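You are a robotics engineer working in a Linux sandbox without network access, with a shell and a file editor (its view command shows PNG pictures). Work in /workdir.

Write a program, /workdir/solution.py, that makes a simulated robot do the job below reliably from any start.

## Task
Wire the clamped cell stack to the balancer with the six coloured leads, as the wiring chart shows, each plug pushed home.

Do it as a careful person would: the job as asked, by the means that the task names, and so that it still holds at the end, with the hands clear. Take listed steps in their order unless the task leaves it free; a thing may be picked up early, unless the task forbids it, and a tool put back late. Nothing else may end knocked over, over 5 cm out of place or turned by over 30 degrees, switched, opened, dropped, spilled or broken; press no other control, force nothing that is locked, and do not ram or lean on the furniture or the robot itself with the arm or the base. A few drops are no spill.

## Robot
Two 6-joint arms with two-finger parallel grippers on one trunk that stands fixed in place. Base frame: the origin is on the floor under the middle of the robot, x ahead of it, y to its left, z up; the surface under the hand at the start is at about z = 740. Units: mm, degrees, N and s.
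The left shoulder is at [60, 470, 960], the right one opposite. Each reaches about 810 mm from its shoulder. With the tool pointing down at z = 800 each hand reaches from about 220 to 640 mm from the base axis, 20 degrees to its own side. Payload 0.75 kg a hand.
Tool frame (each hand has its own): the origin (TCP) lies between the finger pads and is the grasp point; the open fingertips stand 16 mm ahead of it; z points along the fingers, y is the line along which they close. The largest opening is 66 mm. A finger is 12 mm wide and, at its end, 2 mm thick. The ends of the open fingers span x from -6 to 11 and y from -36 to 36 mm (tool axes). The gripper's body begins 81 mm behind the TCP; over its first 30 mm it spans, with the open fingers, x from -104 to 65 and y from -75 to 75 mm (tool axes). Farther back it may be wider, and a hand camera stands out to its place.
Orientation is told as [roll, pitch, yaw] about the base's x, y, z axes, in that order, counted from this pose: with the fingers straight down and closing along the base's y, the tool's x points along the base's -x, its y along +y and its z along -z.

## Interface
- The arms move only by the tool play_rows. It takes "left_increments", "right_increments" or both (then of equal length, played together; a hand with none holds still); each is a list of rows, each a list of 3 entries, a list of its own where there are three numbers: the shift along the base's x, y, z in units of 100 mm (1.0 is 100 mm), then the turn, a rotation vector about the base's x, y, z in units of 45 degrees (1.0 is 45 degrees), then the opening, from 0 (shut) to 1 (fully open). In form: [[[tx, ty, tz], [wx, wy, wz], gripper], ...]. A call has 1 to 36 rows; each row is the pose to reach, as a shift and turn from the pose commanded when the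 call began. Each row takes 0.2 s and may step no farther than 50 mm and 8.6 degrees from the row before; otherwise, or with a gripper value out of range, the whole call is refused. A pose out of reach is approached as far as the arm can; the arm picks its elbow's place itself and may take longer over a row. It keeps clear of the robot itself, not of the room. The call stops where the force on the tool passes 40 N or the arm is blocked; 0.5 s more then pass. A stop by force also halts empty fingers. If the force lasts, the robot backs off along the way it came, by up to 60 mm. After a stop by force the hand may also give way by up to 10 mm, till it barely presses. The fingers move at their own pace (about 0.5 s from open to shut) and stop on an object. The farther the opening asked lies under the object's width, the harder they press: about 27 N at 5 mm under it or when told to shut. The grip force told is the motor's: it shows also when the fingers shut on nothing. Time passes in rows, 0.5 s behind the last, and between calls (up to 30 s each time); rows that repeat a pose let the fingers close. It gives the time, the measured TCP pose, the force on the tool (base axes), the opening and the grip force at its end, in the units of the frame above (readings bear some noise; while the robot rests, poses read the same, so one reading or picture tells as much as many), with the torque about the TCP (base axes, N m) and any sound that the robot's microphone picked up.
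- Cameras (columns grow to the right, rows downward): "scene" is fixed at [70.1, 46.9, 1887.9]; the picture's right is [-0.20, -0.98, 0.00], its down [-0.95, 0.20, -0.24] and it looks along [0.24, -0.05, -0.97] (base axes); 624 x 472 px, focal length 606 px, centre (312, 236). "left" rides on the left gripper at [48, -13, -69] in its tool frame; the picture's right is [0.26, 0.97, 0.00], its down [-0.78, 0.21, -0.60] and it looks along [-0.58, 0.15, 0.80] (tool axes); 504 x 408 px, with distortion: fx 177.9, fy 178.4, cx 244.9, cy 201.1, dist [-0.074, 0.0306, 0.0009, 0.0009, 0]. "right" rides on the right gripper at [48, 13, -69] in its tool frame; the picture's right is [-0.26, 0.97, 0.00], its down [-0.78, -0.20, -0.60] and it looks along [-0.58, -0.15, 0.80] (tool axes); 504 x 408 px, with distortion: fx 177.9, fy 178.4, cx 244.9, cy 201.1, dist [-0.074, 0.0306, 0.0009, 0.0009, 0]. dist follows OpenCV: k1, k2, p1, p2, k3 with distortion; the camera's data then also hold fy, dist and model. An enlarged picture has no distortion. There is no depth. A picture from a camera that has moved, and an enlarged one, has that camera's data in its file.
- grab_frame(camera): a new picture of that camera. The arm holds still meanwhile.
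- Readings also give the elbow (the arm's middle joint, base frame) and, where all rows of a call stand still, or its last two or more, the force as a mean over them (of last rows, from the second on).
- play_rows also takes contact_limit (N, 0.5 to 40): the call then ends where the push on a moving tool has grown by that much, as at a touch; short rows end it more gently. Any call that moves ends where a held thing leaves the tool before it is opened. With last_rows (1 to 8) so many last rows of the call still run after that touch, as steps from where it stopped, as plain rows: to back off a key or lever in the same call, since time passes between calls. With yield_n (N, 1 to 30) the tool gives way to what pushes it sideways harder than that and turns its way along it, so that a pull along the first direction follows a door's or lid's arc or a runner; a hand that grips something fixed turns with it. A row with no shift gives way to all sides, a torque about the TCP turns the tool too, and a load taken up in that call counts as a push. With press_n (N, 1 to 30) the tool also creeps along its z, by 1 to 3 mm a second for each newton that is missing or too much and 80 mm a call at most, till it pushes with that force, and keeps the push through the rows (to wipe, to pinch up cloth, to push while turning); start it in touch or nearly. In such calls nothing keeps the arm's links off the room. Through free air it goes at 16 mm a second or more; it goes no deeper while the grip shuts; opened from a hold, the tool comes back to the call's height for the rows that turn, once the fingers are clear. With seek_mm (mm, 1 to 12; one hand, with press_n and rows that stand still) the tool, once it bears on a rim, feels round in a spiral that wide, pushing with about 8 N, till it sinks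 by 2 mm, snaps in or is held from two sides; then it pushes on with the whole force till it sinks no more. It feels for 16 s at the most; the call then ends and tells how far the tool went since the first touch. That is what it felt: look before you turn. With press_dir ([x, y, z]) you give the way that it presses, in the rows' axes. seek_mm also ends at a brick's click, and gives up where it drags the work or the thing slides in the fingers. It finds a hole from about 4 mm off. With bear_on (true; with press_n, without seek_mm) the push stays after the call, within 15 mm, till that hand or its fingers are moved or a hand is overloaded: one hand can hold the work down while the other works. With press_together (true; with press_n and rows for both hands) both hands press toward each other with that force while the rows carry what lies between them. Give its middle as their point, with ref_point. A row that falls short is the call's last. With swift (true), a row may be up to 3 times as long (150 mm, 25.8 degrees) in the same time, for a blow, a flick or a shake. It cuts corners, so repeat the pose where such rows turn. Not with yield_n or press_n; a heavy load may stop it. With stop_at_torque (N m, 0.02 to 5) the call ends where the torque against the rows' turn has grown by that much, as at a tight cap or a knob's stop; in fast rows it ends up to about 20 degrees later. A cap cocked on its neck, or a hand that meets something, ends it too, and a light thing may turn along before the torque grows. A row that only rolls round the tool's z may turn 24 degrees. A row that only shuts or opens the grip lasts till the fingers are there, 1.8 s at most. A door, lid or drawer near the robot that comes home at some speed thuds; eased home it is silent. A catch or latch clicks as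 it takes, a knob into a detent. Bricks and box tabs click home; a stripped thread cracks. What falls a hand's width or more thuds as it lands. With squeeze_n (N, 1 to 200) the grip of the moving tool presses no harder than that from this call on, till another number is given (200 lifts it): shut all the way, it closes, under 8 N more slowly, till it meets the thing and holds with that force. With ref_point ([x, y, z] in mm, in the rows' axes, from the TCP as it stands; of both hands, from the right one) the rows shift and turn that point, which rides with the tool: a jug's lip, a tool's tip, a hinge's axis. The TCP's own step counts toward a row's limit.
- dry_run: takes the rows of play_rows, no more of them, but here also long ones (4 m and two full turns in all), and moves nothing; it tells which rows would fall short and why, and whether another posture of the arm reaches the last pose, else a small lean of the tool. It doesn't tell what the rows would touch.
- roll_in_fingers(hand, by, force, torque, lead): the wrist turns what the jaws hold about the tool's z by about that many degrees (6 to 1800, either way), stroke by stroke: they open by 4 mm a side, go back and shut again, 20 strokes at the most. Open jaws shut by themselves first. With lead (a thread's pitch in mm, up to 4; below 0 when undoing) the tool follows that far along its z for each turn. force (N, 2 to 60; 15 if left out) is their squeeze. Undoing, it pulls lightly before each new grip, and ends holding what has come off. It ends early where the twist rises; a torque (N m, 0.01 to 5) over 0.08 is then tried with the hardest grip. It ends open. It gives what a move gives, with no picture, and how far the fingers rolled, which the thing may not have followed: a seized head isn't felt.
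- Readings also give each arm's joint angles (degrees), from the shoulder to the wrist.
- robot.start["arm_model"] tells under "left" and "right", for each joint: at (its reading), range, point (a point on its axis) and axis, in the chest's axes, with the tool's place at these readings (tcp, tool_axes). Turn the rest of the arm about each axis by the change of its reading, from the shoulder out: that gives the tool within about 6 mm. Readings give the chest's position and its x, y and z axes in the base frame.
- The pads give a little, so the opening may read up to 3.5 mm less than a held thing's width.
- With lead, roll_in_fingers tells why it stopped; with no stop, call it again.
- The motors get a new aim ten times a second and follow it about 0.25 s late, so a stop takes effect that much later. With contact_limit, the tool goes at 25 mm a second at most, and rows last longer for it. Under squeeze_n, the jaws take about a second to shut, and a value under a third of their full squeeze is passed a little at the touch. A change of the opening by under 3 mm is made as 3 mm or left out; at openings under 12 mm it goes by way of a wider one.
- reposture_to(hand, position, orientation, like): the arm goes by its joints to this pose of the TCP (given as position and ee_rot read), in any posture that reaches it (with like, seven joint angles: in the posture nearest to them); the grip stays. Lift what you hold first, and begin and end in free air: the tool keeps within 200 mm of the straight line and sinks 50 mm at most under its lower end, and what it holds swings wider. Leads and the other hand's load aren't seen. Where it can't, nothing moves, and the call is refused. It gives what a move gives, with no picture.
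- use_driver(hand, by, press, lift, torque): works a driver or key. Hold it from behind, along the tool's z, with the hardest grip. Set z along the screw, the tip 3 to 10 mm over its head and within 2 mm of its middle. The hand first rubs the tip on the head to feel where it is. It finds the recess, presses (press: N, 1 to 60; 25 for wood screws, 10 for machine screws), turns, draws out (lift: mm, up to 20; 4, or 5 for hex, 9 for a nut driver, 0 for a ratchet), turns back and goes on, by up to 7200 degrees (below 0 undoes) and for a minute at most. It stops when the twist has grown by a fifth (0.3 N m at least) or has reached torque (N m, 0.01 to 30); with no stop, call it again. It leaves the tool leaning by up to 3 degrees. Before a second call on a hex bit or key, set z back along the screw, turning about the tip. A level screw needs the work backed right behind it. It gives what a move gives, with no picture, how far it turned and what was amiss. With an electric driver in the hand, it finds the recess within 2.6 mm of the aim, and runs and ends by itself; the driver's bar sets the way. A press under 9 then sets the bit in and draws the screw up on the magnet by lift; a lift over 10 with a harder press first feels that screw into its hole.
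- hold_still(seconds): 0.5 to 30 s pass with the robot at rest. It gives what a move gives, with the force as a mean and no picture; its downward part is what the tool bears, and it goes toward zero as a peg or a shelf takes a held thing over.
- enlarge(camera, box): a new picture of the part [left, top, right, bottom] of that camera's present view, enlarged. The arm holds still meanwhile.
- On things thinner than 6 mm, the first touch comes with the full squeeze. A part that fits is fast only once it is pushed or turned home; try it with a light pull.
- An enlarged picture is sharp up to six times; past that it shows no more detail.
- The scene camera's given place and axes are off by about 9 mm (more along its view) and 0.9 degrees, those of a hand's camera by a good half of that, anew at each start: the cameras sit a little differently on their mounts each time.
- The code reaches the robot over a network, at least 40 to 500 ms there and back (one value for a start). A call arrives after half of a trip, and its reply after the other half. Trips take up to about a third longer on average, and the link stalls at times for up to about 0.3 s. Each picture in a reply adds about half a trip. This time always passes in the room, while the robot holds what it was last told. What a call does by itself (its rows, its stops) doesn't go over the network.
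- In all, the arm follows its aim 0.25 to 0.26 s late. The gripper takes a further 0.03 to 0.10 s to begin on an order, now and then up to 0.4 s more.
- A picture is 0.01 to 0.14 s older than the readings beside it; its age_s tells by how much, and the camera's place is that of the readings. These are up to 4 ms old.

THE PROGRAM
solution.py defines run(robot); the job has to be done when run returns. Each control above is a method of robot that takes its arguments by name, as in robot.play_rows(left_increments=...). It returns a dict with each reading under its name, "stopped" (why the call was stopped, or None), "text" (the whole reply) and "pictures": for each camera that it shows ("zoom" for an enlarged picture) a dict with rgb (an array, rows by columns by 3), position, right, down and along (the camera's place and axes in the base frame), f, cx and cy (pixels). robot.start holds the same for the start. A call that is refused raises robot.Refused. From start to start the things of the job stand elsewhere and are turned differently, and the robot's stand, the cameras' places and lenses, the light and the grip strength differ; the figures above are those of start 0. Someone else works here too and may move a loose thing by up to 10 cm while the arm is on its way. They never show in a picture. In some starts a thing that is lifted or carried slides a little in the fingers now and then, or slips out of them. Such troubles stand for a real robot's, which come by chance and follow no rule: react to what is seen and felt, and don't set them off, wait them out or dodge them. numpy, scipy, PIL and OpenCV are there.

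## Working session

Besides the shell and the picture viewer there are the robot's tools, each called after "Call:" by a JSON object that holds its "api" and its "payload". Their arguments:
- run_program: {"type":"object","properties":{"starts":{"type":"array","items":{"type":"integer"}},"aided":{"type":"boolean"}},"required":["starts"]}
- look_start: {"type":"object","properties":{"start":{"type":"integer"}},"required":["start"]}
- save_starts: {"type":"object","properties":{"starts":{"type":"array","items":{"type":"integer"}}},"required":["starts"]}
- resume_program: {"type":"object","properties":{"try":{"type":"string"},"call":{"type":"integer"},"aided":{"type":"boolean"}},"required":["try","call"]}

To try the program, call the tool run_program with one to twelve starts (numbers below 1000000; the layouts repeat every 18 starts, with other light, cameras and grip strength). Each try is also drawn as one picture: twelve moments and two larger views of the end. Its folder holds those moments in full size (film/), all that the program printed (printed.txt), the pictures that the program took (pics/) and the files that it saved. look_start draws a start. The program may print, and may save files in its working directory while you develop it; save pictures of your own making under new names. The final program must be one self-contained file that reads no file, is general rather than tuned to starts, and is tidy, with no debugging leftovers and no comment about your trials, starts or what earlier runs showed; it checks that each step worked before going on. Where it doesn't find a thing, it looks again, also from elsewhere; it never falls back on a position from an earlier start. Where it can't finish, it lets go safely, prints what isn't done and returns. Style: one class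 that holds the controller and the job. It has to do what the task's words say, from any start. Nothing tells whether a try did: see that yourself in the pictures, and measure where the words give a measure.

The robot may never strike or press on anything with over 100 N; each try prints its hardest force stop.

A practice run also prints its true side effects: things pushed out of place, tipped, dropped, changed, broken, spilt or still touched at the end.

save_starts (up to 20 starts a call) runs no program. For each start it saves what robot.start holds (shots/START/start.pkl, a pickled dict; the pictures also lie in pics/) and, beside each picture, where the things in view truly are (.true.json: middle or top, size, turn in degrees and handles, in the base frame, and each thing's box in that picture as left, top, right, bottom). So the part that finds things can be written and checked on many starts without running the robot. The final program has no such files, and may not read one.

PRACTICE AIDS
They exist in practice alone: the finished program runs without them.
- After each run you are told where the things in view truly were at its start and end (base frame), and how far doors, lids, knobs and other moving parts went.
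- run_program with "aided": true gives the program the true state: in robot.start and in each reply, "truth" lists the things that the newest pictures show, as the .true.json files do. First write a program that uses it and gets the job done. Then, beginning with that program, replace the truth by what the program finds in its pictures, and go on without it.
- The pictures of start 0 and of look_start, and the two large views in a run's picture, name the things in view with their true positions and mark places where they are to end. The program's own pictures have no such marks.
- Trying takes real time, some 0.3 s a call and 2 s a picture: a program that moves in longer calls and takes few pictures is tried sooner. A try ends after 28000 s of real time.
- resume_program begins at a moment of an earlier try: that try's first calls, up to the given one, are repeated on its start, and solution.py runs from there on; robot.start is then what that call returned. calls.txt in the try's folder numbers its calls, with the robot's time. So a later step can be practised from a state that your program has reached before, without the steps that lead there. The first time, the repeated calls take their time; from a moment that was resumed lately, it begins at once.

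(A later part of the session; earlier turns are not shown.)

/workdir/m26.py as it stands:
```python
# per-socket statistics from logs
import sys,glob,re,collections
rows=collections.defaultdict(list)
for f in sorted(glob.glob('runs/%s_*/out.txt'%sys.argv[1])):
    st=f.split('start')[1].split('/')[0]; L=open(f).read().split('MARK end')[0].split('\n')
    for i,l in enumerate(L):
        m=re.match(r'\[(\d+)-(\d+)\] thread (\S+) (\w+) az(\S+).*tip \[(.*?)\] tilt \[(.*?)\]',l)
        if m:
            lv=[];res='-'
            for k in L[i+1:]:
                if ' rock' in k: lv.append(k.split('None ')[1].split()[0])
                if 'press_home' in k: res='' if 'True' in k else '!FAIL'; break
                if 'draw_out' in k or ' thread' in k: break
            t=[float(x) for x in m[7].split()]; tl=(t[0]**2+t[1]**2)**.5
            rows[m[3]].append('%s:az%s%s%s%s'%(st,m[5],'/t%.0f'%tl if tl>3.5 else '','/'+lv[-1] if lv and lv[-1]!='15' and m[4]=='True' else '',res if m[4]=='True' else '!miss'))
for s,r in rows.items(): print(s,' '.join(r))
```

```bash
cd /workdir; cat src/g_insert.py src/h_job.py
```

```text
    # ---- inserting ----

    def insertion(self, hand, socket, held, avoid=()):
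        """Cost and pose of the best way to stand a plug, held like that, in a socket."""
        foot, best, spheres = self.socket(socket), (np.inf, None), hand_spheres(hand, BODY_WIDTH + 8)
        others = [self.socket(name) for name in self.plugged]
        for azimuth in range(0, 360, 15):
            home = frame(-Z, heading(azimuth), foot + PLUG_FACE * Z)
            tool = home @ inverse(held)
            cost = self.reach_cost(hand, (tool, shift(HOVER * Z) @ tool), BODY_WIDTH + 8)
            if cost < best[0]:
                eye, centres = apply(tool, self.mount[hand][:3, 3]) + 28 * Z, apply(tool, spheres[:, :3])
                for other in others:
                    cost += 12 * (segment_distance(other + np.outer((10, 25, 40), Z), eye, foot).min() < 17)
                    cost += 0.25 * max(15 - (segment_distance(centres, other, other + 90 * Z) - spheres[:, 3]).min(), 0)
                cost += abs(backward(hand, tool)[3]) / 15 + sum(20 * (tried[:3, 0] @ home[:3, 0] > 0.9) for tried in avoid)
                if cost < best[0]:
                    best = cost, home
        return best

    def well_held(self, hand, slack=0):
        """Whether the plug sits in the fingers so that they can push it home."""
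        load = self.held[hand]
        grip = inverse(load.pose)
        corner = apply(grip, (-2, 0, 17.5))
        return (grip[2, 0] > 0 and grip[2, 2] > 0.6 - 0.08 * slack and corner[0] < slack - 2.7
                and abs(corner[2] + 3) < 8 + 2 * slack and abs(self.reading[hand + '_opening'] - BODY_WIDTH) < 2
                and self.insertion(hand, socket_of(load.colour, hand), load.pose)[1] is not None)

    def find_mouth(self, view, socket):
        """Where a view shows a socket's mouth, or None."""
        key, point = SOCKETS[socket]
        panel = self.panel[key]
        for reach in (4, 1.5):
            middle = fit_disc(view, panel, point, reach)
            if middle is None:
                return None
            panel = panel @ shift(middle - point)
        return locate_disc(view, apply(panel, point))

    def sight_socket(self, hand, socket, guess):
        """Looks at the held plug and the socket together; gives the socket's mouth, or the guess where it is hidden."""
        view = self.look(hand, (guess + 2 * apply(self.tool(hand) @ self.held[hand].pose, 10 * Z)) / 3, 2.7)
        self.check_hold(hand, view)
        mouth = self.find_mouth(view, socket)
        return guess if mouth is None else mouth

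    def tip(self, hand):
        return apply(self.tool(hand) @ self.held[hand].pose, PLUG_TIP * Z)

    def lower(self, hand, mouth, heights, tolerance):
        return self.approach(hand, apply(self.held[hand].pose, PLUG_TIP * Z), mouth, -Z, heights, tolerance)

    def come_over(self, hand, socket, pose):
        """Brings the held plug to a tool pose over its socket; tells whether it got there.

        To the balancer's near row it comes from the near side, so that the slack falls clear of the other row.
        """
        if hand == 'right' and SOCKETS[socket][1][0] < 0:
            for distance in (90, 60, 30):
                aside = shift((-distance, 0, 90)) @ pose
                if self.reach_cost(hand, [aside], BODY_WIDTH + 8) < np.inf:
                    if not (self.travel(hand, backward(hand, aside), TETHERED_SPEED)
                            and self.follow({hand: self.path_through(hand, [backward(hand, pose)])}, TETHERED_SPEED)):
                        return False
                    break
        return self.go(hand, pose, 4, TETHERED_SPEED) and self.holds(hand)

    def align(self, hand, socket, home, guess, heights):
        """Stands the held plug upright over its socket and lowers its tip through these heights; gives the mouth."""
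        mouth = self.sight_socket(hand, socket, guess)
        self.settle(hand, frame(-Z, home[:3, 0], mouth + (PLUG_TIP + heights[0]) * Z) @ inverse(self.held[hand].pose), 1)
        self.lower(hand, mouth + heading(bearing(shoulder(hand) - mouth)), heights[1:], 1.5)
        return mouth

    def sweep(self, hand, home):
        """Circles the pin low over the socket, wider and wider, to push away cables that would get under the plug.

        It ends on a stroke toward the hand, so that a pin that drags leaves the plug tipped the harmless way.
        """
        radii = np.minimum(np.arange(5, 36), 24)
        angles = bearing(home[:3, 0]) + 30 * (np.arange(len(radii)) - len(radii) + 1)
        places = [radius * heading(angle) - (6 if radius > 8 else 4) * Z for radius, angle in zip(radii, angles)]
        places += [places[-1], places[-1] + 12 * Z, places[-1] / 2 + 10 * Z, 7 * Z]
        self.play({hand: [(place, np.zeros(3)) for place in places]})
        return self.holds(hand)

    def thread(self, hand, socket, home, sweep):
        """Sets the held plug's pin into the socket's mouth; gives that mouth, or None if the pin did not go in.

        A push makes the soft arm slide away from its shoulder, so the pin lands a little short and circles there.
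        """
        if not self.come_over(hand, socket, shift(HOVER * Z) @ home @ inverse(self.held[hand].pose)):
            return None
        mouth = self.align(hand, socket, home, self.socket(socket), (32, 22, 15, 10, 7))
        if sweep and self.sweep(hand, home):
            mouth = self.align(hand, socket, home, mouth, (16, 11, 7))
        if not self.holds(hand):
            return None
        short = heading(bearing(shoulder(hand) - mouth))
        mouth = self.sight_socket(hand, socket, mouth)
        if not self.well_held(hand, 1.5):
            return None
        self.lower(hand, mouth + 1.3 * short, (4, 2.5), 0.6)
        self.step(hand, -4 * Z, speed=2.5)
        middle = 1.5 * short
        for attempt in range(5):
            circle = [(middle + 3 * heading(angle), np.zeros(3)) for angle in range(0, 721, 45)]
            self.play({hand: circle + [(middle, np.zeros(3))]}, press_n=5, press_dir=[0, 0, -1])
            if not self.holds(hand):
                break
            if mouth[2] - self.tip(hand)[2] > 5:
                return mouth
            if attempt % 2:
                mouth = self.sight_socket(hand, socket, mouth)
            middle = np.clip(1.5 * (mouth - self.tip(hand)), -5, 5) * [1, 1, 0]
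        return None

    def press(self, hand, force, rows):
        """Pushes straight down (or pulls up, with a force below 0), giving way sideways."""
        self.play({hand: [STILL] * rows}, press_n=abs(force), press_dir=[0, 0, -float(np.sign(force))], yield_n=1)

    def rock(self, hand, force, mouth, upright, sway=0):
        """Like press, while the plug rocks about the socket's mouth and the upright tool pose, so that it cannot bind.

        sway widens the rocking about the line along which the fingers close.
        """
        pose = self.tool(hand)
        back = 1.3 * np.clip(turn_between(pose, upright), -5, 5) * [1, 1, 0]
        rounds = [2.5 * heading(45 * k) + sway * (heading(45 * k) @ pose[:3, 1]) * pose[:3, 1] for k in range(1, 17)]
        turns = [min(k / 3, 1) * (back + turn) for k, turn in enumerate(rounds, 1)] + [back] * 2
        self.play({hand: [(np.zeros(3), turn) for turn in turns]}, press_n=abs(force), yield_n=1,
                  press_dir=[0, 0, -float(np.sign(force))], ref_point=[float(v) for v in mouth - pose[:3, 3]])

    def press_home(self, hand, mouth, forces):
        """Pushes the threaded plug down, harder and harder, till it snaps in or the fingers slide along it."""
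        self.press(hand, 12, 5)
        if self.holds(hand):
            tilt = np.degrees(np.cross((self.tool(hand) @ self.held[hand].pose)[:3, 2], -Z))
            upright = nudge(np.r_[tilt / 2, 0, 0, 0]) @ self.tool(hand)
            for count, force in enumerate(forces):
                if self.holds(hand) and not self.snapped and mouth[2] - self.tip(hand)[2] < PLUG_TIP - PLUG_FACE + 3:
                    self.rock(hand, force, mouth, upright, min(1.5 * count, 3))
        self.press(hand, 1, 8)

    def draw_out(self, hand, socket):
        """Pulls the held plug up till it is clear of the socket; tells whether it is."""
        mouth, upright = self.socket(socket), self.tool(hand)
        for force in (10, 14, 18, 22):
            if self.holds(hand) and self.tip(hand)[2] < mouth[2] + 5:
                self.rock(hand, -force, mouth, upright)
        return self.holds(hand) and self.tip(hand)[2] > mouth[2] + 5

    def release(self, hand):
        """Lets go of a plug that stands in its socket and takes the hand out of the way."""
        self.let_go(hand, 22, 25)
        self.back_out(hand)
        self.park(hand)

    def stays_home(self, hand, socket, plug, tolerance):
        """Opens the fingers and sees whether the plug that snapped in sits home; if not, they shut again."""
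        self.set_opening(hand, 22)
        gap = self.seat_gap(self.look(hand, self.socket(socket) + PLUG_FACE * Z, 2.7), socket, plug)
        if gap is None or gap < tolerance:
            return True
        self.set_opening(hand, 0)
        return False

    def connect(self, hand):
        """Brings the held plug home in its socket and lets it go; tells whether it stands there now.

        Further attempts first sweep cables from the socket, and every second one comes from a new side.
        """
        colour = self.held[hand].colour
        socket = socket_of(colour, hand)
        tried = self.tried[socket]
        for attempt in range(3):
            if not (self.ready(hand, 1) if attempt else self.well_held(hand, 1)):
                break
            home = self.insertion(hand, socket, self.held[hand].pose, tried[1::2][-1:])[1]
            plug, self.snapped = SimpleNamespace(colour=colour, pose=home, pushed=False), False
            mouth = self.thread(hand, socket, home, sweep=bool(tried))
            tried.append(home)
            if mouth is not None:
                self.press_home(hand, mouth, (15, 18, 18, 21, 24)[:3 + (len(tried) - 1) // 2])
            seated = mouth is not None and self.snapped and self.stays_home(hand, socket, plug, 1.3 + 0.15 * len(tried))
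            if not seated and (self.draw_out(hand, socket) or mouth is None):
                self.step(hand, HOVER * Z, speed=TETHERED_SPEED)
                continue
            self.plugged[socket] = plug
            self.release(hand)
            if seated or not self.unplug(hand, socket):
                return True
        return False

    # ---- checking and mending ----

    def seat_gap(self, view, socket, plug):
        """How far a view shows a plug above its seat, or None where it does not show it."""
        mouth = self.find_mouth(view, socket)
        if mouth is None:
            return None
        fits = [fit_plug(view, plug.colour, rigid(plug.pose[:3, :3], mouth + (PLUG_FACE + gap) * Z), (1, 1, 6, 0.2, 0.2, 3))
                for gap in (0, 5, 10)]
        fit = max(fits, key=lambda fit: fit.body * fit.match)
        gap = fit.pose[2, 3] - PLUG_FACE - mouth[2]
        return gap if fit.body > 0.38 and fit.match > 0.6 and -2.5 < gap < 14 else None

    def inspect(self, hand):
        """Looks at this hand's panel from several sides; gives the gap under each plug, or None if it was not seen."""
        gaps = {socket_of(colour, hand): [] for colour in WIRING if socket_of(colour, hand) in self.plugged}
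        target = self.panel['stack' if hand == 'left' else 'balancer'][:3, 3] + PLUG_FACE * Z
        self.park(OTHER[hand])
        for azimuth in (115, 150, 200, 70, 240):
            view = self.look_from_above(hand, target, 310, 4.5, heading(azimuth * SIDE[hand]))
            for socket, seen in gaps.items():
                gap = view and self.seat_gap(view, socket, self.plugged[socket])
                if gap is not None:
                    seen.append(gap)
        return {socket: np.median(seen) if seen else None for socket, seen in gaps.items()}

    def regrip(self, hand, socket, gap=0):
        """Takes hold again of a plug in its socket, or feels that the socket is empty; tells whether the hand has it."""
        plug = self.plugged[socket]
        pose = shift(gap * Z) @ plug.pose
        if not self.holds(OTHER[hand]):
            self.park(OTHER[hand])
        for opening, spare in ((22, 0), (28, 5)):
            self.opening[hand], self.felt_nothing = opening, False
            if self.go(hand, pose @ AIR_GRIP @ shift(-HOVER * Z)) and self.grasp(hand, plug.colour, pose, AIR_GRIP, spare):
                return True
            self.back_out(hand)
        if self.felt_nothing:
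            del self.plugged[socket]
        return False

    def unplug(self, hand, socket):
        """Takes a plug out of its socket again, so that it can be put in anew; tells whether the socket is empty."""
        if self.regrip(hand, socket):
            if self.draw_out(hand, socket):
                del self.plugged[socket]
                self.step(hand, HOVER * Z, speed=TETHERED_SPEED)
            else:
                self.release(hand)
        return socket not in self.plugged

    def mend(self, hand):
        """Inspects this hand's panel; tells whether all was well.

        A plug that stands out or cannot be seen gets another push. One that still stands out is put in anew.
        """
        well = True
        for socket, gap in self.inspect(hand).items():
            self.check_time()
            plug = self.plugged.get(socket)
            if plug and not plug.pushed and (gap is None or gap > 1):
                if self.regrip(hand, socket, gap or 0):
                    self.snapped, plug.pushed = False, True
                    self.press_home(hand, self.socket(socket), (15, 18))
                    self.release(hand)
                well = False
            elif plug and gap is not None and gap > 1.6:
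                self.unplug(hand, socket)
                self.wire(plug.colour)
                well = False
        self.park(hand)
        return well

    # ---- the job ----

    def refind(self, colour, last):
        """Looks for the loose plugs of a lead: where one was last, then all over the table."""
        side = 1 if last[1] > self.panel['stack'][1, 3] else -1
        return self.search([colour], [(last, np.zeros(3))] + self.survey_places(side) + self.survey_places(-side))

    def fetch(self, colour):
        """Takes the lead up by one of its plugs; tells whether a hand has it."""
        ways, last = self.ways(colour), self.panel['stack'][:3, 3]
        for _ in range(8):
            if not self.lying[colour]:
                self.refind(colour, last)
            plan = self.plan(self.lying[colour], ways)
            if plan is None:
                return False
            last = plan.plug.pose[:3, 3]
            plan = self.aim(plan, ways)
            if plan and self.pick(plan) and self.hoist(plan.hand, apply(plan.plug.pose, -100 * Z)):
                return True
        return False

    def stand_by(self):
        """Brings both held plugs high up on their own sides, so that the cable hangs clear of the panels."""
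        goals = {hand: self.level_posture(hand, self.panel['stack'][:3, 3] + (-60, 175 * SIDE[hand] - 105, 210))[1]
                 for hand in SIDE}
        self.follow({hand: self.path_through(hand, [q]) for hand, q in goals.items() if q is not None}, TETHERED_SPEED)
        return self.holds('left') and self.holds('right')

    def change_over(self, hand):
        """The other hand takes over holding the lead up, while this one lowers its plug and lets it hang."""
        other = OTHER[hand]
        if self.holds(hand) and self.holds(other) and self.stand_by():
            end, postures = self.meeting_point(other)
            low = self.level_posture(hand, end + 20 * Z + 40 * unit((shoulder(hand) - end) * [1, 1, 0]))[1]
            paths = {other: self.hoist_path(other, postures), hand: self.path_through(hand, [] if low is None else [low])}
            if self.follow(paths, TETHERED_SPEED) or self.holds(other):
                self.let_go(hand, 45)

    def ready(self, hand, slack=0.5):
        return self.check_hold(hand) and self.well_held(hand, slack)

    def wire(self, colour):
        """Takes the next step for a lead, again and again, till both its ends are in."""
        for _ in range(20):
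            holders = [hand for hand in SIDE if self.holds(hand)]
            done = [hand for hand in SIDE if socket_of(colour, hand) in self.plugged]
            if len(done) == 2:
                break
            self.check_time()
            if done:
                hand, other = OTHER[done[0]], done[0]
                if not (self.holds(hand) and self.connect(hand)):
                    if not self.unplug(other, socket_of(colour, other)):
                        break
                    self.change_over(hand)
            elif not holders:
                if not self.fetch(colour):
                    break
            elif len(holders) == 1:
                self.offer(holders[0])
                if not self.catch(OTHER[holders[0]]) and self.holds(holders[0]):
                    self.lay_down(holders[0])
            elif self.stand_by():
                unfit = [hand for hand in SIDE if not self.ready(hand)]
                if unfit:
                    self.change_over(unfit[0])
                elif not self.connect('left'):
                    self.change_over('left')
        self.empty_hands()

    def empty_hands(self):
        """Lays down what the hands still hold and takes them out of the way."""
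        if self.holds('left') and self.holds('right'):
            self.change_over('right')
        for hand in SIDE:
            if self.holds(hand):
                self.lay_down(hand)
        for hand in SIDE:
            self.park(hand)

    def work(self):
        """Wires all leads and checks their seats, in as many rounds as it takes; tells whether all is well."""
        self.calibrate()
        self.search(WIRING, self.survey_places(1)[:2] + self.survey_places(-1)[:3])
        for _ in range(6):
            for colour in WIRING:
                self.wire(colour)
            if all([self.mend(hand) for hand in SIDE]) and len(self.plugged) == len(SOCKETS):
                return True
        return False

    def give_up(self):
        """Lays down what the hands hold or, where an arm cannot move, only opens them."""
        try:
            self.empty_hands()
        except (RuntimeError, self.robot.Refused):
            self.robot.play_rows(**{hand + '_increments': [[[0, 0, 0], [0, 0, 0], 1]] for hand in SIDE})

    def run(self):
        try:
            if self.work():
                print('All six leads are wired as the chart shows and were seen to sit home.')
                return
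        except (RuntimeError, self.robot.Refused) as error:
            print('Stopped:', error)
            self.give_up()
        print('Not done:', ', '.join(name for name in SOCKETS if name not in self.plugged) or 'a plug may not be home')
```

```bash
cd /workdir; cat src/dev.py src/x10.py; cat lg.sh; cat src/e_find.py; python3 m26.py 040
```

```text
# ======== development hooks (not part of the final program) ========
import pickle, time, os, traceback
np.set_printoptions(precision=2, suppress=True, linewidth=220)
OUT = open('out.txt', 'w'); LOG = []; CALLS = [0]
def P(*a): print(*a, file=OUT, flush=True)
STATE = ('opening', 'offsets', 'mount', 'panel', 'table', 'lying', 'plugged', 'held')
class Spy:
    def __init__(s, robot): s._r = robot; s.start = robot.start; s.Refused = robot.Refused; s.truth = robot.start.get('truth'); s.n = 0
    def __getattr__(s, k):
        f = getattr(s._r, k)
        def g(**kw):
            r = f(**kw); s.n += 1; s.truth = r.get('truth') or s.truth; s.last = r
            with open('calls.pkl', 'ab') as fh: pickle.dump((s.n, k, kw, {a: b for a, b in r.items() if a not in ('pictures',)}), fh)
            if r.get('stopped'): P('   [%d] STOP' % s.n, r['stopped'][:110])
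            for l in r.get('text', '').split('\n'):
                if 'heard' in l: P('   [%d]' % s.n, l)
            if (r.get('stopped') or 'pop' in r.get('text', '')) and getattr(Spy, 'w', None) and Spy.shots < 14 and len(Spy.w.panel) == 2:
                Spy.shots += 1; overview(Spy.w, 'stop')
            return r
        return g
Spy.shots = 0
_look = Wirer.look
def look(self, hand, target, zoom):
    import sys
    v = _look(self, hand, target, zoom)
    d = {k: x for k, x in vars(v).items() if k not in ('tint', 'light', 'smooth')}; d['image'] = v.image.astype(np.uint8); d['free'] = np.packbits(v.free); d['n'] = self.robot.n
    d['tag'] = sys._getframe(1).f_code.co_name + '<' + sys._getframe(2).f_code.co_name; d['truth'] = self.robot.truth; d['target'] = np.array(target)
    d['state'] = pickle.dumps({k: v for k, v in vars(self).items() if k not in ('robot', 'reading', 'lens')}); d['tools'] = {h: self.tool(h) for h in SIDE}
    d['open'] = self.reading[hand + '_opening']
    with open('views.pkl', 'ab') as f: pickle.dump(d, f)
    v.n = self.robot.n
    return v
Wirer.look = look
def mark(w, name):
    P('MARK', name, 'call', w.robot.n, 't', w.reading['time_s'])
    pickle.dump({k: v for k, v in vars(w).items() if k not in ('robot', 'reading')}, open('state_%d.pkl' % w.robot.n, 'wb'))
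def resume(robot, path):
    spy = Spy(robot); w = Wirer.__new__(Wirer); w.robot = spy
    vars(w).update(pickle.load(open('/workdir/runs/' + path, 'rb')))
    spy.n = int(path.split('state_')[1][:-4])
    w.reading = spy.hold_still(seconds=0.5)
    return w
def resume_view(robot, run, n):
    import glob
    spy = Spy(robot); w = Wirer.__new__(Wirer); w.robot = spy
    vars(w).update(pickle.load(open(sorted(glob.glob('/workdir/runs/%s/state_*.pkl' % run))[0], 'rb')))
    with open('/workdir/runs/%s/views.pkl' % run, 'rb') as f:
        while True:
            d = pickle.load(f)
            if d['n'] >= n: break
    vars(w).update(pickle.loads(d['state'])); spy.n = n
    vars(w).setdefault('tried', {s: [] for s in SOCKETS})
    w.reading = spy.hold_still(seconds=0.5)
    return w
def say(w, h, tag=''):
    T = w.tool(h); r = w.reading
    P('  [%d]' % w.robot.n, tag, 't', r['time_s'], T[:3, 3], 'F', r[h + '_force'], 'op', r[h + '_opening'], r[h + '_gripper_force'], 'q', w.joints(h).round(0))
def trace(name, fmt=None):
    f = getattr(Wirer, name)
    def g(self, *a, **k):
        n0 = self.robot.n; t0 = time.process_time(); r = f(self, *a, **k)
        try: txt = fmt(self, a, r) if fmt else ''
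        except Exception as e: txt = 'fmt ' + repr(e)
        P('[%d-%d] %s%s -> %s %s' % (n0, self.robot.n, name, [x for x in a if isinstance(x, str)], r if isinstance(r, (bool, str, np.bool_, type(None))) else '*', txt))
        return r
    setattr(Wirer, name, g)
def lean_of(G): return np.degrees(np.arctan2(G[2, 2], -G[0, 2]))
def showplan(w, p): return p and 'c%.0f %s op%d lean%.0f st%.0f at %s az%.0f lit%d' % (p.cost, p.hand, p.opening, lean_of(p.grip), apply(p.grip, (-2, 0, 17.5))[2], (p.plug.pose[:3, 3] - w.panel['stack'][:3, 3]).round(0), bearing(p.plug.pose[:3, 2]), len(p.plug.litter))
def showhold(w, h):
    L = w.held[h]
    if not L: return 'empty'
    G = inverse(L.pose); return 'lean%.1f corner%s yaw%.1f roll%.1f op%.1f' % (lean_of(G), apply(G, (-2, 0, 17.5)).round(1), np.degrees(L.pose[1, 2]), np.degrees(L.pose[1, 0]), w.reading[h + '_opening'])
trace('aim', lambda w, a, r: showplan(w, r))
trace('close_on', lambda w, a, r: 'op %.1f miss %s' % (w.reading[a[0] + '_opening'], (inverse(a[1]) @ w.tool(a[0]))[:3, 3].round(1)))
trace('approach', lambda w, a, r: 'err %s' % (apply(w.tool(a[0]), a[1]) - a[2]).round(1))
trace('check_hold', lambda w, a, r: showhold(w, a[0]))
trace('sight_socket', lambda w, a, r: '%s %s tip-m %s' % ('HIDDEN' if r is a[2] else '', (r - w.socket(a[1])).round(1), (w.tip(a[0]) - r).round(1)))
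_thread = Wirer.thread
def thread(w, h, s, home, sweep):
    n0 = w.robot.n; r = _thread(w, h, s, home, sweep)
    if w.holds(h): P('[%d-%d] thread' % (n0, w.robot.n), s, r is not None, 'az%.0f q%s tip %s tilt %s' % (bearing(home[:3, 0]), w.joints(h).round(0), (w.tip(h) - w.socket(s)).round(1), np.degrees((w.tool(h) @ w.held[h].pose)[:2, 2]).round(1)), showhold(w, h)[:32])
    return r
Wirer.thread = thread
trace('press_home', lambda w, a, r: '%s z %.1f' % (w.snapped, (w.tip(a[0]) - a[1])[2])); trace('sweep'); trace('face_cable')
trace('rock', lambda w, a, r: '%s z %.1f' % (a[1], (w.tip(a[0]) - a[2])[2]))
trace('back_out', lambda w, a, r: 'z %.0f tool_z %s' % (w.tool(a[0])[2, 3] - w.table, w.tool(a[0])[:3, 2]))
trace('inspect', lambda w, a, r: str({k: v and round(float(v), 1) for k, v in r.items()}))
trace('regrip'); trace('mend'); trace('make_room'); trace('stays_home', lambda w, a, r: 'gap %s' % GAP[0])
GAP = [None]; _sg = Wirer.seat_gap
def seat_gap(w, view, s, plug):
    r = _sg(w, view, s, plug); GAP[0] = r and round(float(r), 1); return r
Wirer.seat_gap = seat_gap
TIME_LIMIT = 2300
trace('meeting_point', lambda w, a, r: str((r[0] - w.panel['stack'][:3, 3]).round(0)))
for n in ('hoist', 'catch', 'wire', 'fetch', 'connect', 'change_over', 'unplug', 'lay_down', 'draw_out', 'offer', 'refind'): trace(n)
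_flp = find_hanging_plug
def find_hanging_plug(view, colour, guess, size):
    r = _flp(view, colour, guess, size)
    P('    [%d] hanging%d' % (view.n, size), None if r is None else '%s tilt %.0f' % ((r[:3, 3] - guess[:3, 3]).round(0), np.degrees(np.arccos(-r[2, 2]))))
    return r
def overview(w, tag):
    v = w.robot.enlarge(camera='scene', box=box_of(w))['pictures']['zoom']['rgb']
    cv2.imwrite('ov_%04d_%s.png' % (w.robot.n, tag), v[..., ::-1])
def box_of(w):
    p = w.scene
    c = apply(inverse(frame(p['along'], p['right'], p['position'])), w.panel['stack'][:3, 3] + (0, -100, -20))
    u = np.array([p['cx'], p['cy']]) + p['f'] * c[:2] / c[2]; h = np.array([150, 113.])
    return [float(x) for x in np.r_[u - h, u + h]]

def report(w, tag):
    overview(w, tag); out = []
    plugs = [t for t in w.robot.truth or [] if 'plug' in t['name']]
    for c, ends in WIRING.items():
        for s in ends:
            d = [np.array(t['centre']) - w.socket(s) - 15 * Z for t in plugs if c in t['name']]
            d = min(d, key=np.linalg.norm) if d else None
            out.append('%s:%s' % (s, '?' if d is None else '%.0f' % d[2] if np.hypot(*d[:2]) < 12 else '-'))
    P('TRUE', tag, 'call', w.robot.n, 't', w.reading['time_s'], ' '.join(out)); return ' '.join(out)
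def run(robot):
    try: main(robot)
    except Exception as e:
        P(traceback.format_exc()); print('CRASH', repr(e)[:150])
_wire = Wirer.wire
def wire(w, c):
    n = w.robot.n; _wire(w, c)
    if w.robot.n > n: overview(w, c); P('DONE', c, w.robot.n, 't', w.reading['time_s'], [s for s in WIRING[c] if s in w.plugged])
Wirer.wire = wire
def main(robot):
    w = Spy.w = Wirer(Spy(robot)); w.scene = robot.start['pictures']['scene']
    w.run(); overview(w, 'end')
#!/bin/bash
# lg.sh RUN [lo hi]: condensed log
awk -v lo=${2:-0} -v hi=${3:-99999} '{ if (match($0, /\[[0-9]+/)) n = substr($0, RSTART + 1, RLENGTH - 1) + 0; if ($1 == "thread") n = last; last = n; if (n >= lo && n <= hi) print }' runs/$1/out.txt | grep -v "approach\|press\[\|meeting_point\|offer\[" | grep -v "check_hold.*True\|sight_socket.*\*" | cut -c1-${W:-150} | sed 's/stopped in row//; s/the force on the tool passed its limit/FORCE/; s/(the readings.*//'
    # ---- finding the plugs ----

    def loose_count(self, colour):
        return 2 - sum(name in self.plugged for name in WIRING[colour])

    def note_plugs(self, view, middle, size):
        """Updates the lying plugs from what a view shows of the table, in a square around middle."""
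        boxes = [apply(self.panel[key], list(itertools.product(*zip((*panel.low, -panel.height), (*panel.high, 0)))))
                 for key, panel in PANELS.items()]
        view.free &= ~silhouette(view, boxes, 1)
        for colour in WIRING:
            found = []
            plane = shift((middle[0], middle[1], self.table + PLUG_HALF))
            for guess in spot_plugs(view, colour, plane, size) if self.loose_count(colour) else ():
                fit = fit_plug(view, colour, guess, (4, 3, 5, 1.2, 1.5, 1.5))
                if fit.body > 0.7 and fit.pin > 0.55 and all(apart(fit.pose, plug.pose) > 9 for plug in found):
                    pose = frame(fit.pose[:3, 2] * [1, 1, 0], Z, fit.pose[:3, 3])
                    found.append(SimpleNamespace(colour=colour, pose=pose, litter=self.litter(view, pose)))
            for old in self.lying[colour]:
                around = apply(old.pose, [(0, y, z) for y in (-12, 12) for z in (-20, 0, 35)])
                in_sight = visible(view, project(view, around)).all() and np.abs(around - middle)[:, :2].max() < size
                if not in_sight and all(apart(old.pose, plug.pose) > 12 for plug in found):
                    found.append(old)
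            self.lying[colour] = found[:self.loose_count(colour)]

    def litter(self, view, pose):
        """Places on the table around a plug, 2 mm apart, where something else lies."""
        places = apply(pose, [(2 - PLUG_HALF, y, z) for y in range(-22, 23, 2) for z in range(-40, 50, 2)])
        pixels = project(view, places)
        scale = view.focal / np.linalg.norm(pose[:3, 3] - view.camera[:3, 3])
        own = silhouette(view, [apply(pose, part) for part in PLUG_PARTS], 2 + scale)
        bare = np.where(own | ~view.free, np.float32(1), view.tint['mat'])
        return places[sample(bare, pixels[None])[0] < 0.4]

    def search(self, colours, places):
        """Looks at the table from above, place by place, till all loose plugs of these colours are known."""
        for place, lean in places:
            if all(len(self.lying[colour]) >= self.loose_count(colour) for colour in colours):
                return True
            target = np.array([place[0], place[1], self.table])
            hand = 'left' if target[1] > self.panel['stack'][1, 3] else 'right'
            self.park(OTHER[hand])
            view = self.look_from_above(hand, target, 320, 1.9, lean)
            if view:
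                self.note_plugs(view, target, 260)
        return all(len(self.lying[colour]) >= self.loose_count(colour) for colour in colours)

    def survey_places(self, side):
        """Places to look at on one side of the table, each with the camera's lean: first plainly, then askew."""
        offsets = {1: ((-70, 300), (-100, 110), (70, 330), (90, 130)),
                   -1: ((-70, -470), (-110, -260), (-130, -60), (70, -470), (110, -130))}[side]
        return [(self.panel['stack'][:2, 3] + offset, np.array(lean))
                for lean in ((0, 0, 0), (-0.4, 0.3 * side, 0)) for offset in offsets]

B4 113:az180 114:az105 115:az150 116:az75 117:az75 118:az120 119:az75 120:az-165 121:az90 122:az90 123:az90 124:az90
5 113:az-15 114:az-60 115:az-15 116:az-45 117:az-45 118:az-45 119:az-45 120:az-60/t4 121:az-60 122:az-30 123:az-15 124:az-15
B3 113:az75 114:az120 115:az105 116:az90 116:az90/t32!miss 116:az180 117:az90 118:az135/18 119:az90 120:az75 121:az105 122:az90 123:az120 124:az120
4 113:az-15 114:az180 115:az-15 116:az180/18!FAIL 116:az180!miss 117:az180 118:az165 119:az180/18!FAIL 119:az180 120:az180 121:az180 122:az-15 123:az-15 124:az-15
B0 113:az30 115:az60 116:az60 117:az45 118:az165 119:az60 120:az45/18!FAIL 120:az45 121:az75 122:az-165 123:az75 124:az75
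1 113:az-45 115:az-30 116:az-60 117:az-60 118:az-75 119:az-60 120:az-60 121:az-75 122:az-60 123:az-45/t6 124:az-60
B2 113:az-165 114:az90 115:az165 116:az-165 117:az-165 118:az165 119:az-165 120:az-165 121:az-165 122:az165 123:az165 124:az165
3 113:az-30 114:az-75 115:az-30 116:az-60 117:az-60 118:az-75 119:az-60 120:az-60 121:az-75 122:az-45 123:az-30/t4 124:az-45
T 113:az60 114:az105 115:az75 116:az75 117:az75 118:az90 119:az75 120:az75 121:az75 122:az75 123:az90 124:az90
6 113:az-75/t4 114:az-75 115:az-75 116:az-75 117:az-75 118:az-75 119:az-75 120:az-75 121:az-90 122:az-75 123:az-75 124:az-75/18!FAIL 124:az-75/t10!miss 124:az-105/t7
B1 113:az60 114:az90 115:az75 116:az75 117:az75 118:az105 119:az75/18!FAIL 119:az75!miss 119:az45!miss 119:az45/18 120:az60 120:az60 120:az90 120:az90 121:az90 122:az90 123:az90 124:az90
2 113:az-15 114:az-90 115:az-15 116:az-30 117:az-30 118:az-90/t5!miss 118:az-90 119:az-90 120:az-90/t5/18!FAIL 120:az-90!miss 120:az180/21!FAIL 120:az180/t9/21!FAIL 121:az-90 122:az-30 123:az-15 124:az-15
```

```bash
cd /workdir; wc -l runs/040_start114/out.txt; ls runs/040_start114; W=150 ./lg.sh 040_start114 0 3000 | head -250
```

```text
379 runs/040_start114/out.txt
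calls.pkl
calls.txt
film
film.png
out.txt
ov_0164_red.png
ov_0299_blue.png
ov_0497_black.png
ov_0587_green.png
ov_0717_white.png
ov_0812_yellow.png
ov_0875_black.png
ov_0938_black.png
ov_1001_black.png
ov_1064_black.png
ov_1127_black.png
ov_1150_end.png
pics
printed.txt
solution.py
views.pkl
[72-75] aim[] -> * c11 right op28 lean44 st0 at [-102. -390. -117.] az-169 lit17
[75-82] close_on['right'] -> True op 12.0 miss [-0.4 -2.2  1.8]
[84-85] hoist['right'] -> True 
[72-85] fetch['red'] -> True 
    [93] hanging110 [24. 18. -8.] tilt 1
    [96] hanging50 [-6. -1.  4.] tilt 2
[96-103] close_on['left'] -> True op 12.0 miss [-0.8 -0.   1. ]
[104-105] face_cable['left'] -> None 
[86-105] catch['left'] -> True 
[110-124] thread B4 True az105 q[ 46.  42.  71.  47.  31. -63.] tip [  1.   -0.9 -10.4] tilt [-0.5 -0.8] lean41.7 corner[-8.1 -0.3  0.3] 
   [126] heard: snap
[125-126] rock['left'] -> None 15 z -17.1
[124-127] press_home['left'] -> None True z -16.8
[127-129] stays_home['left', 'B4'] -> True gap -0.2
[131-133] back_out['left'] -> None z 273 tool_z [ 0.37 -0.45 -0.81]
[110-134] connect['left'] -> True 
[134-152] thread 5 True az-60 q[  14.   45.   81.   48.   77. -128.] tip [ 0.7  0.2 -9.1] tilt [-0.7  2.1] lean43.1 corner[-7.4  0.1  2.3] 
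   [154] heard: snap
[153-154] rock['right'] -> None 15 z -16.7
[152-155] press_home['right'] -> None True z -16.7
[155-157] stays_home['right', '5'] -> True gap -0.3
[159-162] back_out['right'] -> None z 259 tool_z [ 0.01 -0.   -1.  ]
[134-163] connect['right'] -> True 
[72-163] wire['red'] -> None 
DONE red 164 t 270.6 ['B4', '5']
[164-167] aim[] -> * c50 right op28 lean0 st-3 at [-114. -251. -117.] az-152 lit10
[167-173] close_on['right'] -> True op 12.0 miss [0.1 0.4 1.5]
[175-176] hoist['right'] -> True 
[164-176] fetch['blue'] -> True 
    [184] hanging110 None
    [191] hanging110 [-21.  11.  -4.] tilt 39
    [193] hanging50 [0. 2. 1.] tilt 39
    [196] hanging50 [-0.  1.  0.] tilt 39
[196-204] close_on['left'] -> True op 11.8 miss [1.3 0.3 0.6]
[205-206] face_cable['left'] -> None 
[177-206] catch['left'] -> True 
[211-217] change_over['right'] -> None 
    [226] hanging110 [18. -7. 26.] tilt 32
    [229] hanging50 [-1. -0.  0.] tilt 32
[229-235] close_on['right'] -> True op 11.8 miss [-1.8  1.5  0.7]
[236-237] face_cable['right'] -> None 
[219-237] catch['right'] -> True 
[241-258] thread B3 True az120 q[ 46.  47.  63.  32.  22. -39.] tip [  1.7  -1.6 -10.7] tilt [ 0.3 -0.9] lean39.3 corner[-8.7 -0.2 -2. ] 
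   [260] heard: snap
[259-260] rock['left'] -> None 15 z -17.5
[258-261] press_home['left'] -> None True z -17.2
[261-263] stays_home['left', 'B3'] -> True gap None
[265-267] back_out['left'] -> None z 275 tool_z [ 0.4  -0.43 -0.81]
[241-268] connect['left'] -> True 
[268-287] thread 4 True az180 q[ 51.  31. 109. -83.  37. 122.] tip [  1.2  -0.7 -11.3] tilt [-0.3 -0.4] lean41.9 corner[-10.4  -0.   -1.
   [289] heard: snap
[288-289] rock['right'] -> None 15 z -17.0
[287-290] press_home['right'] -> None True z -17.1
[290-292] stays_home['right', '4'] -> True gap -0.2
[294-297] back_out['right'] -> None z 256 tool_z [-0.   -0.01 -1.  ]
[268-298] connect['right'] -> True 
[164-298] wire['blue'] -> None 
DONE blue 299 t 515.0 ['B3', '4']
[299-303] aim[] -> * c49 left op28 lean0 st3 at [-126.  134. -116.] az165 lit6
[303-309] close_on['left'] -> True op 11.8 miss [-0.7  0.5 -0.4]
[311-312] hoist['left'] -> True 
[299-312] fetch['black'] -> True 
    [320] hanging110 [ 7. -1.  6.] tilt 17
    [322] hanging50 [-1. -0.  1.] tilt 15
[322-328] close_on['right'] -> True op 12.0 miss [ 0.5 -0.5  0.7]
[329-330] face_cable['right'] -> None 
[313-330] catch['right'] -> True 
[335-341] change_over['left'] -> None 
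    [351] hanging110 [18. 20. 10.] tilt 25
    [353] hanging50 [-6. -1.  1.] tilt 34
    [360] hanging110 [ 9. 11. 15.] tilt 32
    [363] hanging50 [ 1. -0. -0.] tilt 34
    [370] hanging110 [13. 12. 13.] tilt 34
    [377] hanging110 [12. 17. 12.] tilt 37
[344-377] catch['left'] -> False 
[378-379] hoist['right'] -> True 
[385-389] back_out['right'] -> None z 253 tool_z [-0.01 -0.   -1.  ]
[377-390] lay_down['right'] -> None 
[390-394] refind['black'] -> True 
[394-397] aim[] -> * c12 right op28 lean44 st0 at [ -63. -394. -115.] az-177 lit10
[397-405] close_on['right'] -> False op 28.0 miss [  3.2   4.4 -63.9]
[405-409] aim[] -> * c17 right op28 lean44 st0 at [  12. -380. -114.] az-9 lit26
[409-417] close_on['right'] -> True op 11.8 miss [0.6 0.8 1.4]
[419-420] hoist['right'] -> True 
[390-420] fetch['black'] -> True 
    [428] hanging110 None
    [435] hanging110 None
    [442] hanging110 None
    [449] hanging110 None
[421-449] catch['left'] -> False 
[450-451] hoist['right'] -> True 
[453-455] back_out['right'] -> None z 681 tool_z [ 0.77 -0.63  0.12]
   [456] heard: thud
[449-456] lay_down['right'] -> None 
   [457] heard: thud, thud
[456-495] refind['black'] -> False 
[456-495] fetch['black'] -> False 
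[299-496] wire['black'] -> None 
DONE black 497 t 881.4 []
[497-500] aim[] -> * c11 left op28 lean44 st0 at [-134.  305. -119.] az-172 lit16
[500-506] close_on['left'] -> True op 11.8 miss [ 0.6 -0.5  0.4]
[508-510] hoist['left'] -> True 
[497-510] fetch['green'] -> True 
    [518] hanging110 [ 16. -14.  -5.] tilt 2
    [520] hanging50 [0. 1. 0.] tilt 2
[520-528] close_on['right'] -> True op 12.0 miss [-0.  -1.3  0.4]
[529-530] face_cable['right'] -> None 
[511-530] catch['right'] -> True 
[534-548] thread B2 True az90 q[ 39.  39.  76.  57.  43. -87.] tip [ 0.9 -1.  -9.4] tilt [ 0.3 -1.6] lean42.5 corner[-5.8 -0.2  1.8] 
   [550] heard: snap
[549-550] rock['left'] -> None 15 z -16.3
[548-551] press_home['left'] -> None True z -16.1
[551-553] stays_home['left', 'B2'] -> True gap -0.2
[555-557] back_out['left'] -> None z 272 tool_z [ 0.27 -0.26 -0.93]
[534-558] connect['left'] -> True 
[558-575] thread 3 True az-75 q[   8.   46.   80.   51.   73. -123.] tip [  0.6  -0.3 -10.6] tilt [0.1 0.5] lean41.6 corner[-11.9   0.1   0.
   [577] heard: snap
[576-577] rock['right'] -> None 15 z -16.8
[575-578] press_home['right'] -> None True z -16.8
[578-580] stays_home['right', '3'] -> True gap -0.3
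[582-585] back_out['right'] -> None z 256 tool_z [ 0.  0. -1.]
[558-586] connect['right'] -> True 
[497-586] wire['green'] -> None 
DONE green 587 t 1042.6 ['B2', '3']
[587-590] aim[] -> * c49 left op28 lean0 st-3 at [ -19.  248. -117.] az-178 lit6
[590-602] close_on['left'] -> True op 11.8 miss [-1.4 -1.8  1.7]
[604-606] hoist['left'] -> True 
[587-606] fetch['white'] -> True 
    [614] hanging110 [  7. -11.  -3.] tilt 2
    [616] hanging50 [ 2. -1. -1.] tilt 2
[616-623] close_on['right'] -> True op 12.0 miss [1.5 0.8 2.8]
[624-625] face_cable['right'] -> None 
[607-625] catch['right'] -> True 
[630-636] change_over['left'] -> None 
    [645] hanging110 [-8.  7. 12.] tilt 24
    [648] hanging50 [ 1.  0. -0.] tilt 25
[648-654] close_on['left'] -> True op 12.0 miss [-0.3 -0.6  0.7]
[655-656] face_cable['left'] -> None 
[638-656] catch['left'] -> True 
[661-675] thread T True az105 q[ 39.  44.  66.  45.  37. -64.] tip [  0.8  -0.6 -10.7] tilt [-0.6  0.9] lean41.5 corner[-10.9   0.3   0.
   [677] heard: snap
[676-677] rock['left'] -> None 15 z -16.8
[675-678] press_home['left'] -> None True z -16.4
[678-680] stays_home['left', 'T'] -> True gap 0.2
[682-684] back_out['left'] -> None z 273 tool_z [ 0.42 -0.4  -0.82]
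[661-685] connect['left'] -> True 
[685-705] thread 6 True az-75 q[   8.   39.   97.   58.   67. -132.] tip [  0.7   1.  -11.2] tilt [0.3 1.5] lean39.6 corner[-11.2  -0.   -0.
   [707] heard: snap
[706-707] rock['right'] -> None 15 z -17.8
[705-708] press_home['right'] -> None True z -17.8
[708-710] stays_home['right', '6'] -> True gap -0.7
[712-715] back_out['right'] -> None z 253 tool_z [ 0. -0. -1.]
[685-716] connect['right'] -> True 
[587-716] wire['white'] -> None 
DONE white 717 t 1278.4 ['T', '6']
[717-720] aim[] -> * c29 right op28 lean44 st0 at [ -66. -448. -116.] az-178 lit18
[720-726] close_on['right'] -> True op 12.0 miss [-0.2  0.1 -0.3]
[728-730] hoist['right'] -> True 
[717-730] fetch['yellow'] -> True 
    [738] hanging110 [17. 12. -3.] tilt 3
    [741] hanging50 [-7.  1.  4.] tilt 4
[741-751] close_on['left'] -> True op 12.0 miss [-0.4  0.3  0.3]
[752-753] face_cable['left'] -> None 
[731-753] catch['left'] -> True 
[758-772] thread B1 True az90 q[ 30.  45.  67.  57.  55. -90.] tip [  1.  -1. -11.] tilt [-0.2  0.4] lean38.7 corner[-9.8 -0.5 -1.6] 
   [774] heard: snap
[773-774] rock['left'] -> None 15 z -17.1
[772-775] press_home['left'] -> None True z -17.1
[775-777] stays_home['left', 'B1'] -> True gap -0.0
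[779-781] back_out['left'] -> None z 272 tool_z [ 0.29 -0.23 -0.93]
[758-782] connect['left'] -> True 
[782-800] thread 2 True az-90 q[  13.   40.   92.   61.   55. -117.] tip [  0.6  -0.2 -10.5] tilt [0.1 1.5] lean44.3 corner[-4.9 -0.   0.7] 
   [802] heard: snap
[801-802] rock['right'] -> None 15 z -16.7
[800-803] press_home['right'] -> None True z -16.7
[803-805] stays_home['right', '2'] -> True gap -1.5
[807-810] back_out['right'] -> None z 257 tool_z [ 0. -0. -1.]
[782-811] connect['right'] -> True 
[717-811] wire['yellow'] -> None 
DONE yellow 812 t 1446.7 ['B1', '2']
[812-822] inspect['left'] -> * {'B4': 0.1, 'B3': -0.0, 'B2': -0.0, 'T': 0.2, 'B1': -0.1}
[812-823] mend['left'] -> True 
[823-833] inspect['right'] -> * {'5': -0.2, '4': -0.2, '3': -0.1, '6': -0.8, '2': -0.9}
[823-834] mend['right'] -> True 
[834-834] wire['red'] -> None 
[834-834] wire['blue'] -> None 
[834-873] refind['black'] -> False 
[834-873] fetch['black'] -> False 
[834-874] wire['black'] -> None 
DONE black 875 t 1553.2 []
[875-875] wire['green'] -> None 
[875-875] wire['white'] -> None 
[875-875] wire['yellow'] -> None 
[875-885] inspect['left'] -> * {'B4': 0.0, 'B3': -0.0, 'B2': -0.0, 'T': 0.2, 'B1': -0.0}
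[875-886] mend['left'] -> True 
[886-896] inspect['right'] -> * {'5': -0.2, '4': -0.1, '3': -0.1, '6': -1.3, '2': -1.0}
[886-897] mend['right'] -> True 
[897-897] wire['red'] -> None 
[897-897] wire['blue'] -> None 
[897-936] refind['black'] -> False 
[897-936] fetch['black'] -> False 
[897-937] wire['black'] -> None 
DONE black 938 t 1660.0 []
[938-938] wire['green'] -> None 
[938-938] wire['white'] -> None 
[938-938] wire['yellow'] -> None 
[938-948] inspect['left'] -> * {'B4': -0.0, 'B3': -0.0, 'B2': -0.1, 'T': 0.0, 'B1': -0.1}
[938-949] mend['left'] -> True 
[949-959] inspect['right'] -> * {'5': -0.2, '4': -0.2, '3': -0.1, '6': -1.5, '2': -0.9}
[949-960] mend['right'] -> True 
[960-960] wire['red'] -> None 
[960-960] wire['blue'] -> None 
[960-999] refind['black'] -> False 
[960-999] fetch['black'] -> False 
[960-1000] wire['black'] -> None 
DONE black 1001 t 1766.7 []
[1001-1001] wire['green'] -> None 
[1001-1001] wire['white'] -> None 
[1001-1001] wire['yellow'] -> None 
[1001-1011] inspect['left'] -> * {'B4': 0.0, 'B3': -0.1, 'B2': -0.0, 'T': 0.2, 'B1': -0.1}
[1001-1012] mend['left'] -> True 
[1012-1022] inspect['right'] -> * {'5': -0.2, '4': -0.2, '3': -0.1, '6': -1.6, '2': -1.2}
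[1012-1023] mend['right'] -> True 
[1023-1023] wire['red'] -> None 
[1023-1023] wire['blue'] -> None 
[1023-1062] refind['black'] -> False 
[1023-1062] fetch['black'] -> False 
[1023-1063] wire['black'] -> None 
DONE black 1064 t 1875.0 []
[1064-1064] wire['green'] -> None 
[1064-1064] wire['white'] -> None 
[1064-1064] wire['yellow'] -> None 
[1064-1074] inspect['left'] -> * {'B4': -0.1, 'B3': 0.1, 'B2': -0.1, 'T': 0.2, 'B1': -0.1}
[1064-1075] mend['left'] -> True 
[1075-1085] inspect['right'] -> * {'5': -0.2, '4': -0.2, '3': -0.1, '6': -1.2, '2': -1.0}
[1075-1086] mend['right'] -> True 
[1086-1086] wire['red'] -> None 
[1086-1086] wire['blue'] -> None 
[1086-1125] refind['black'] -> False 
[1086-1125] fetch['black'] -> False 
[1086-1126] wire['black'] -> None 
DONE black 1127 t 1983.0 []
[1127-1127] wire['green'] -> None 
[1127-1127] wire['white'] -> None 
[1127-1127] wire['yellow'] -> None 
[1127-1137] inspect['left'] -> * {'B4': -0.0, 'B3': -0.0, 'B2': -0.0, 'T': 0.3, 'B1': -0.1}
[1127-1138] mend['left'] -> True 
[1138-1148] inspect['right'] -> * {'5': -0.2, '4': -0.1, '3': -0.1, '6': -1.9, '2': -1.0}
[1138-1149] mend['right'] -> True 
```

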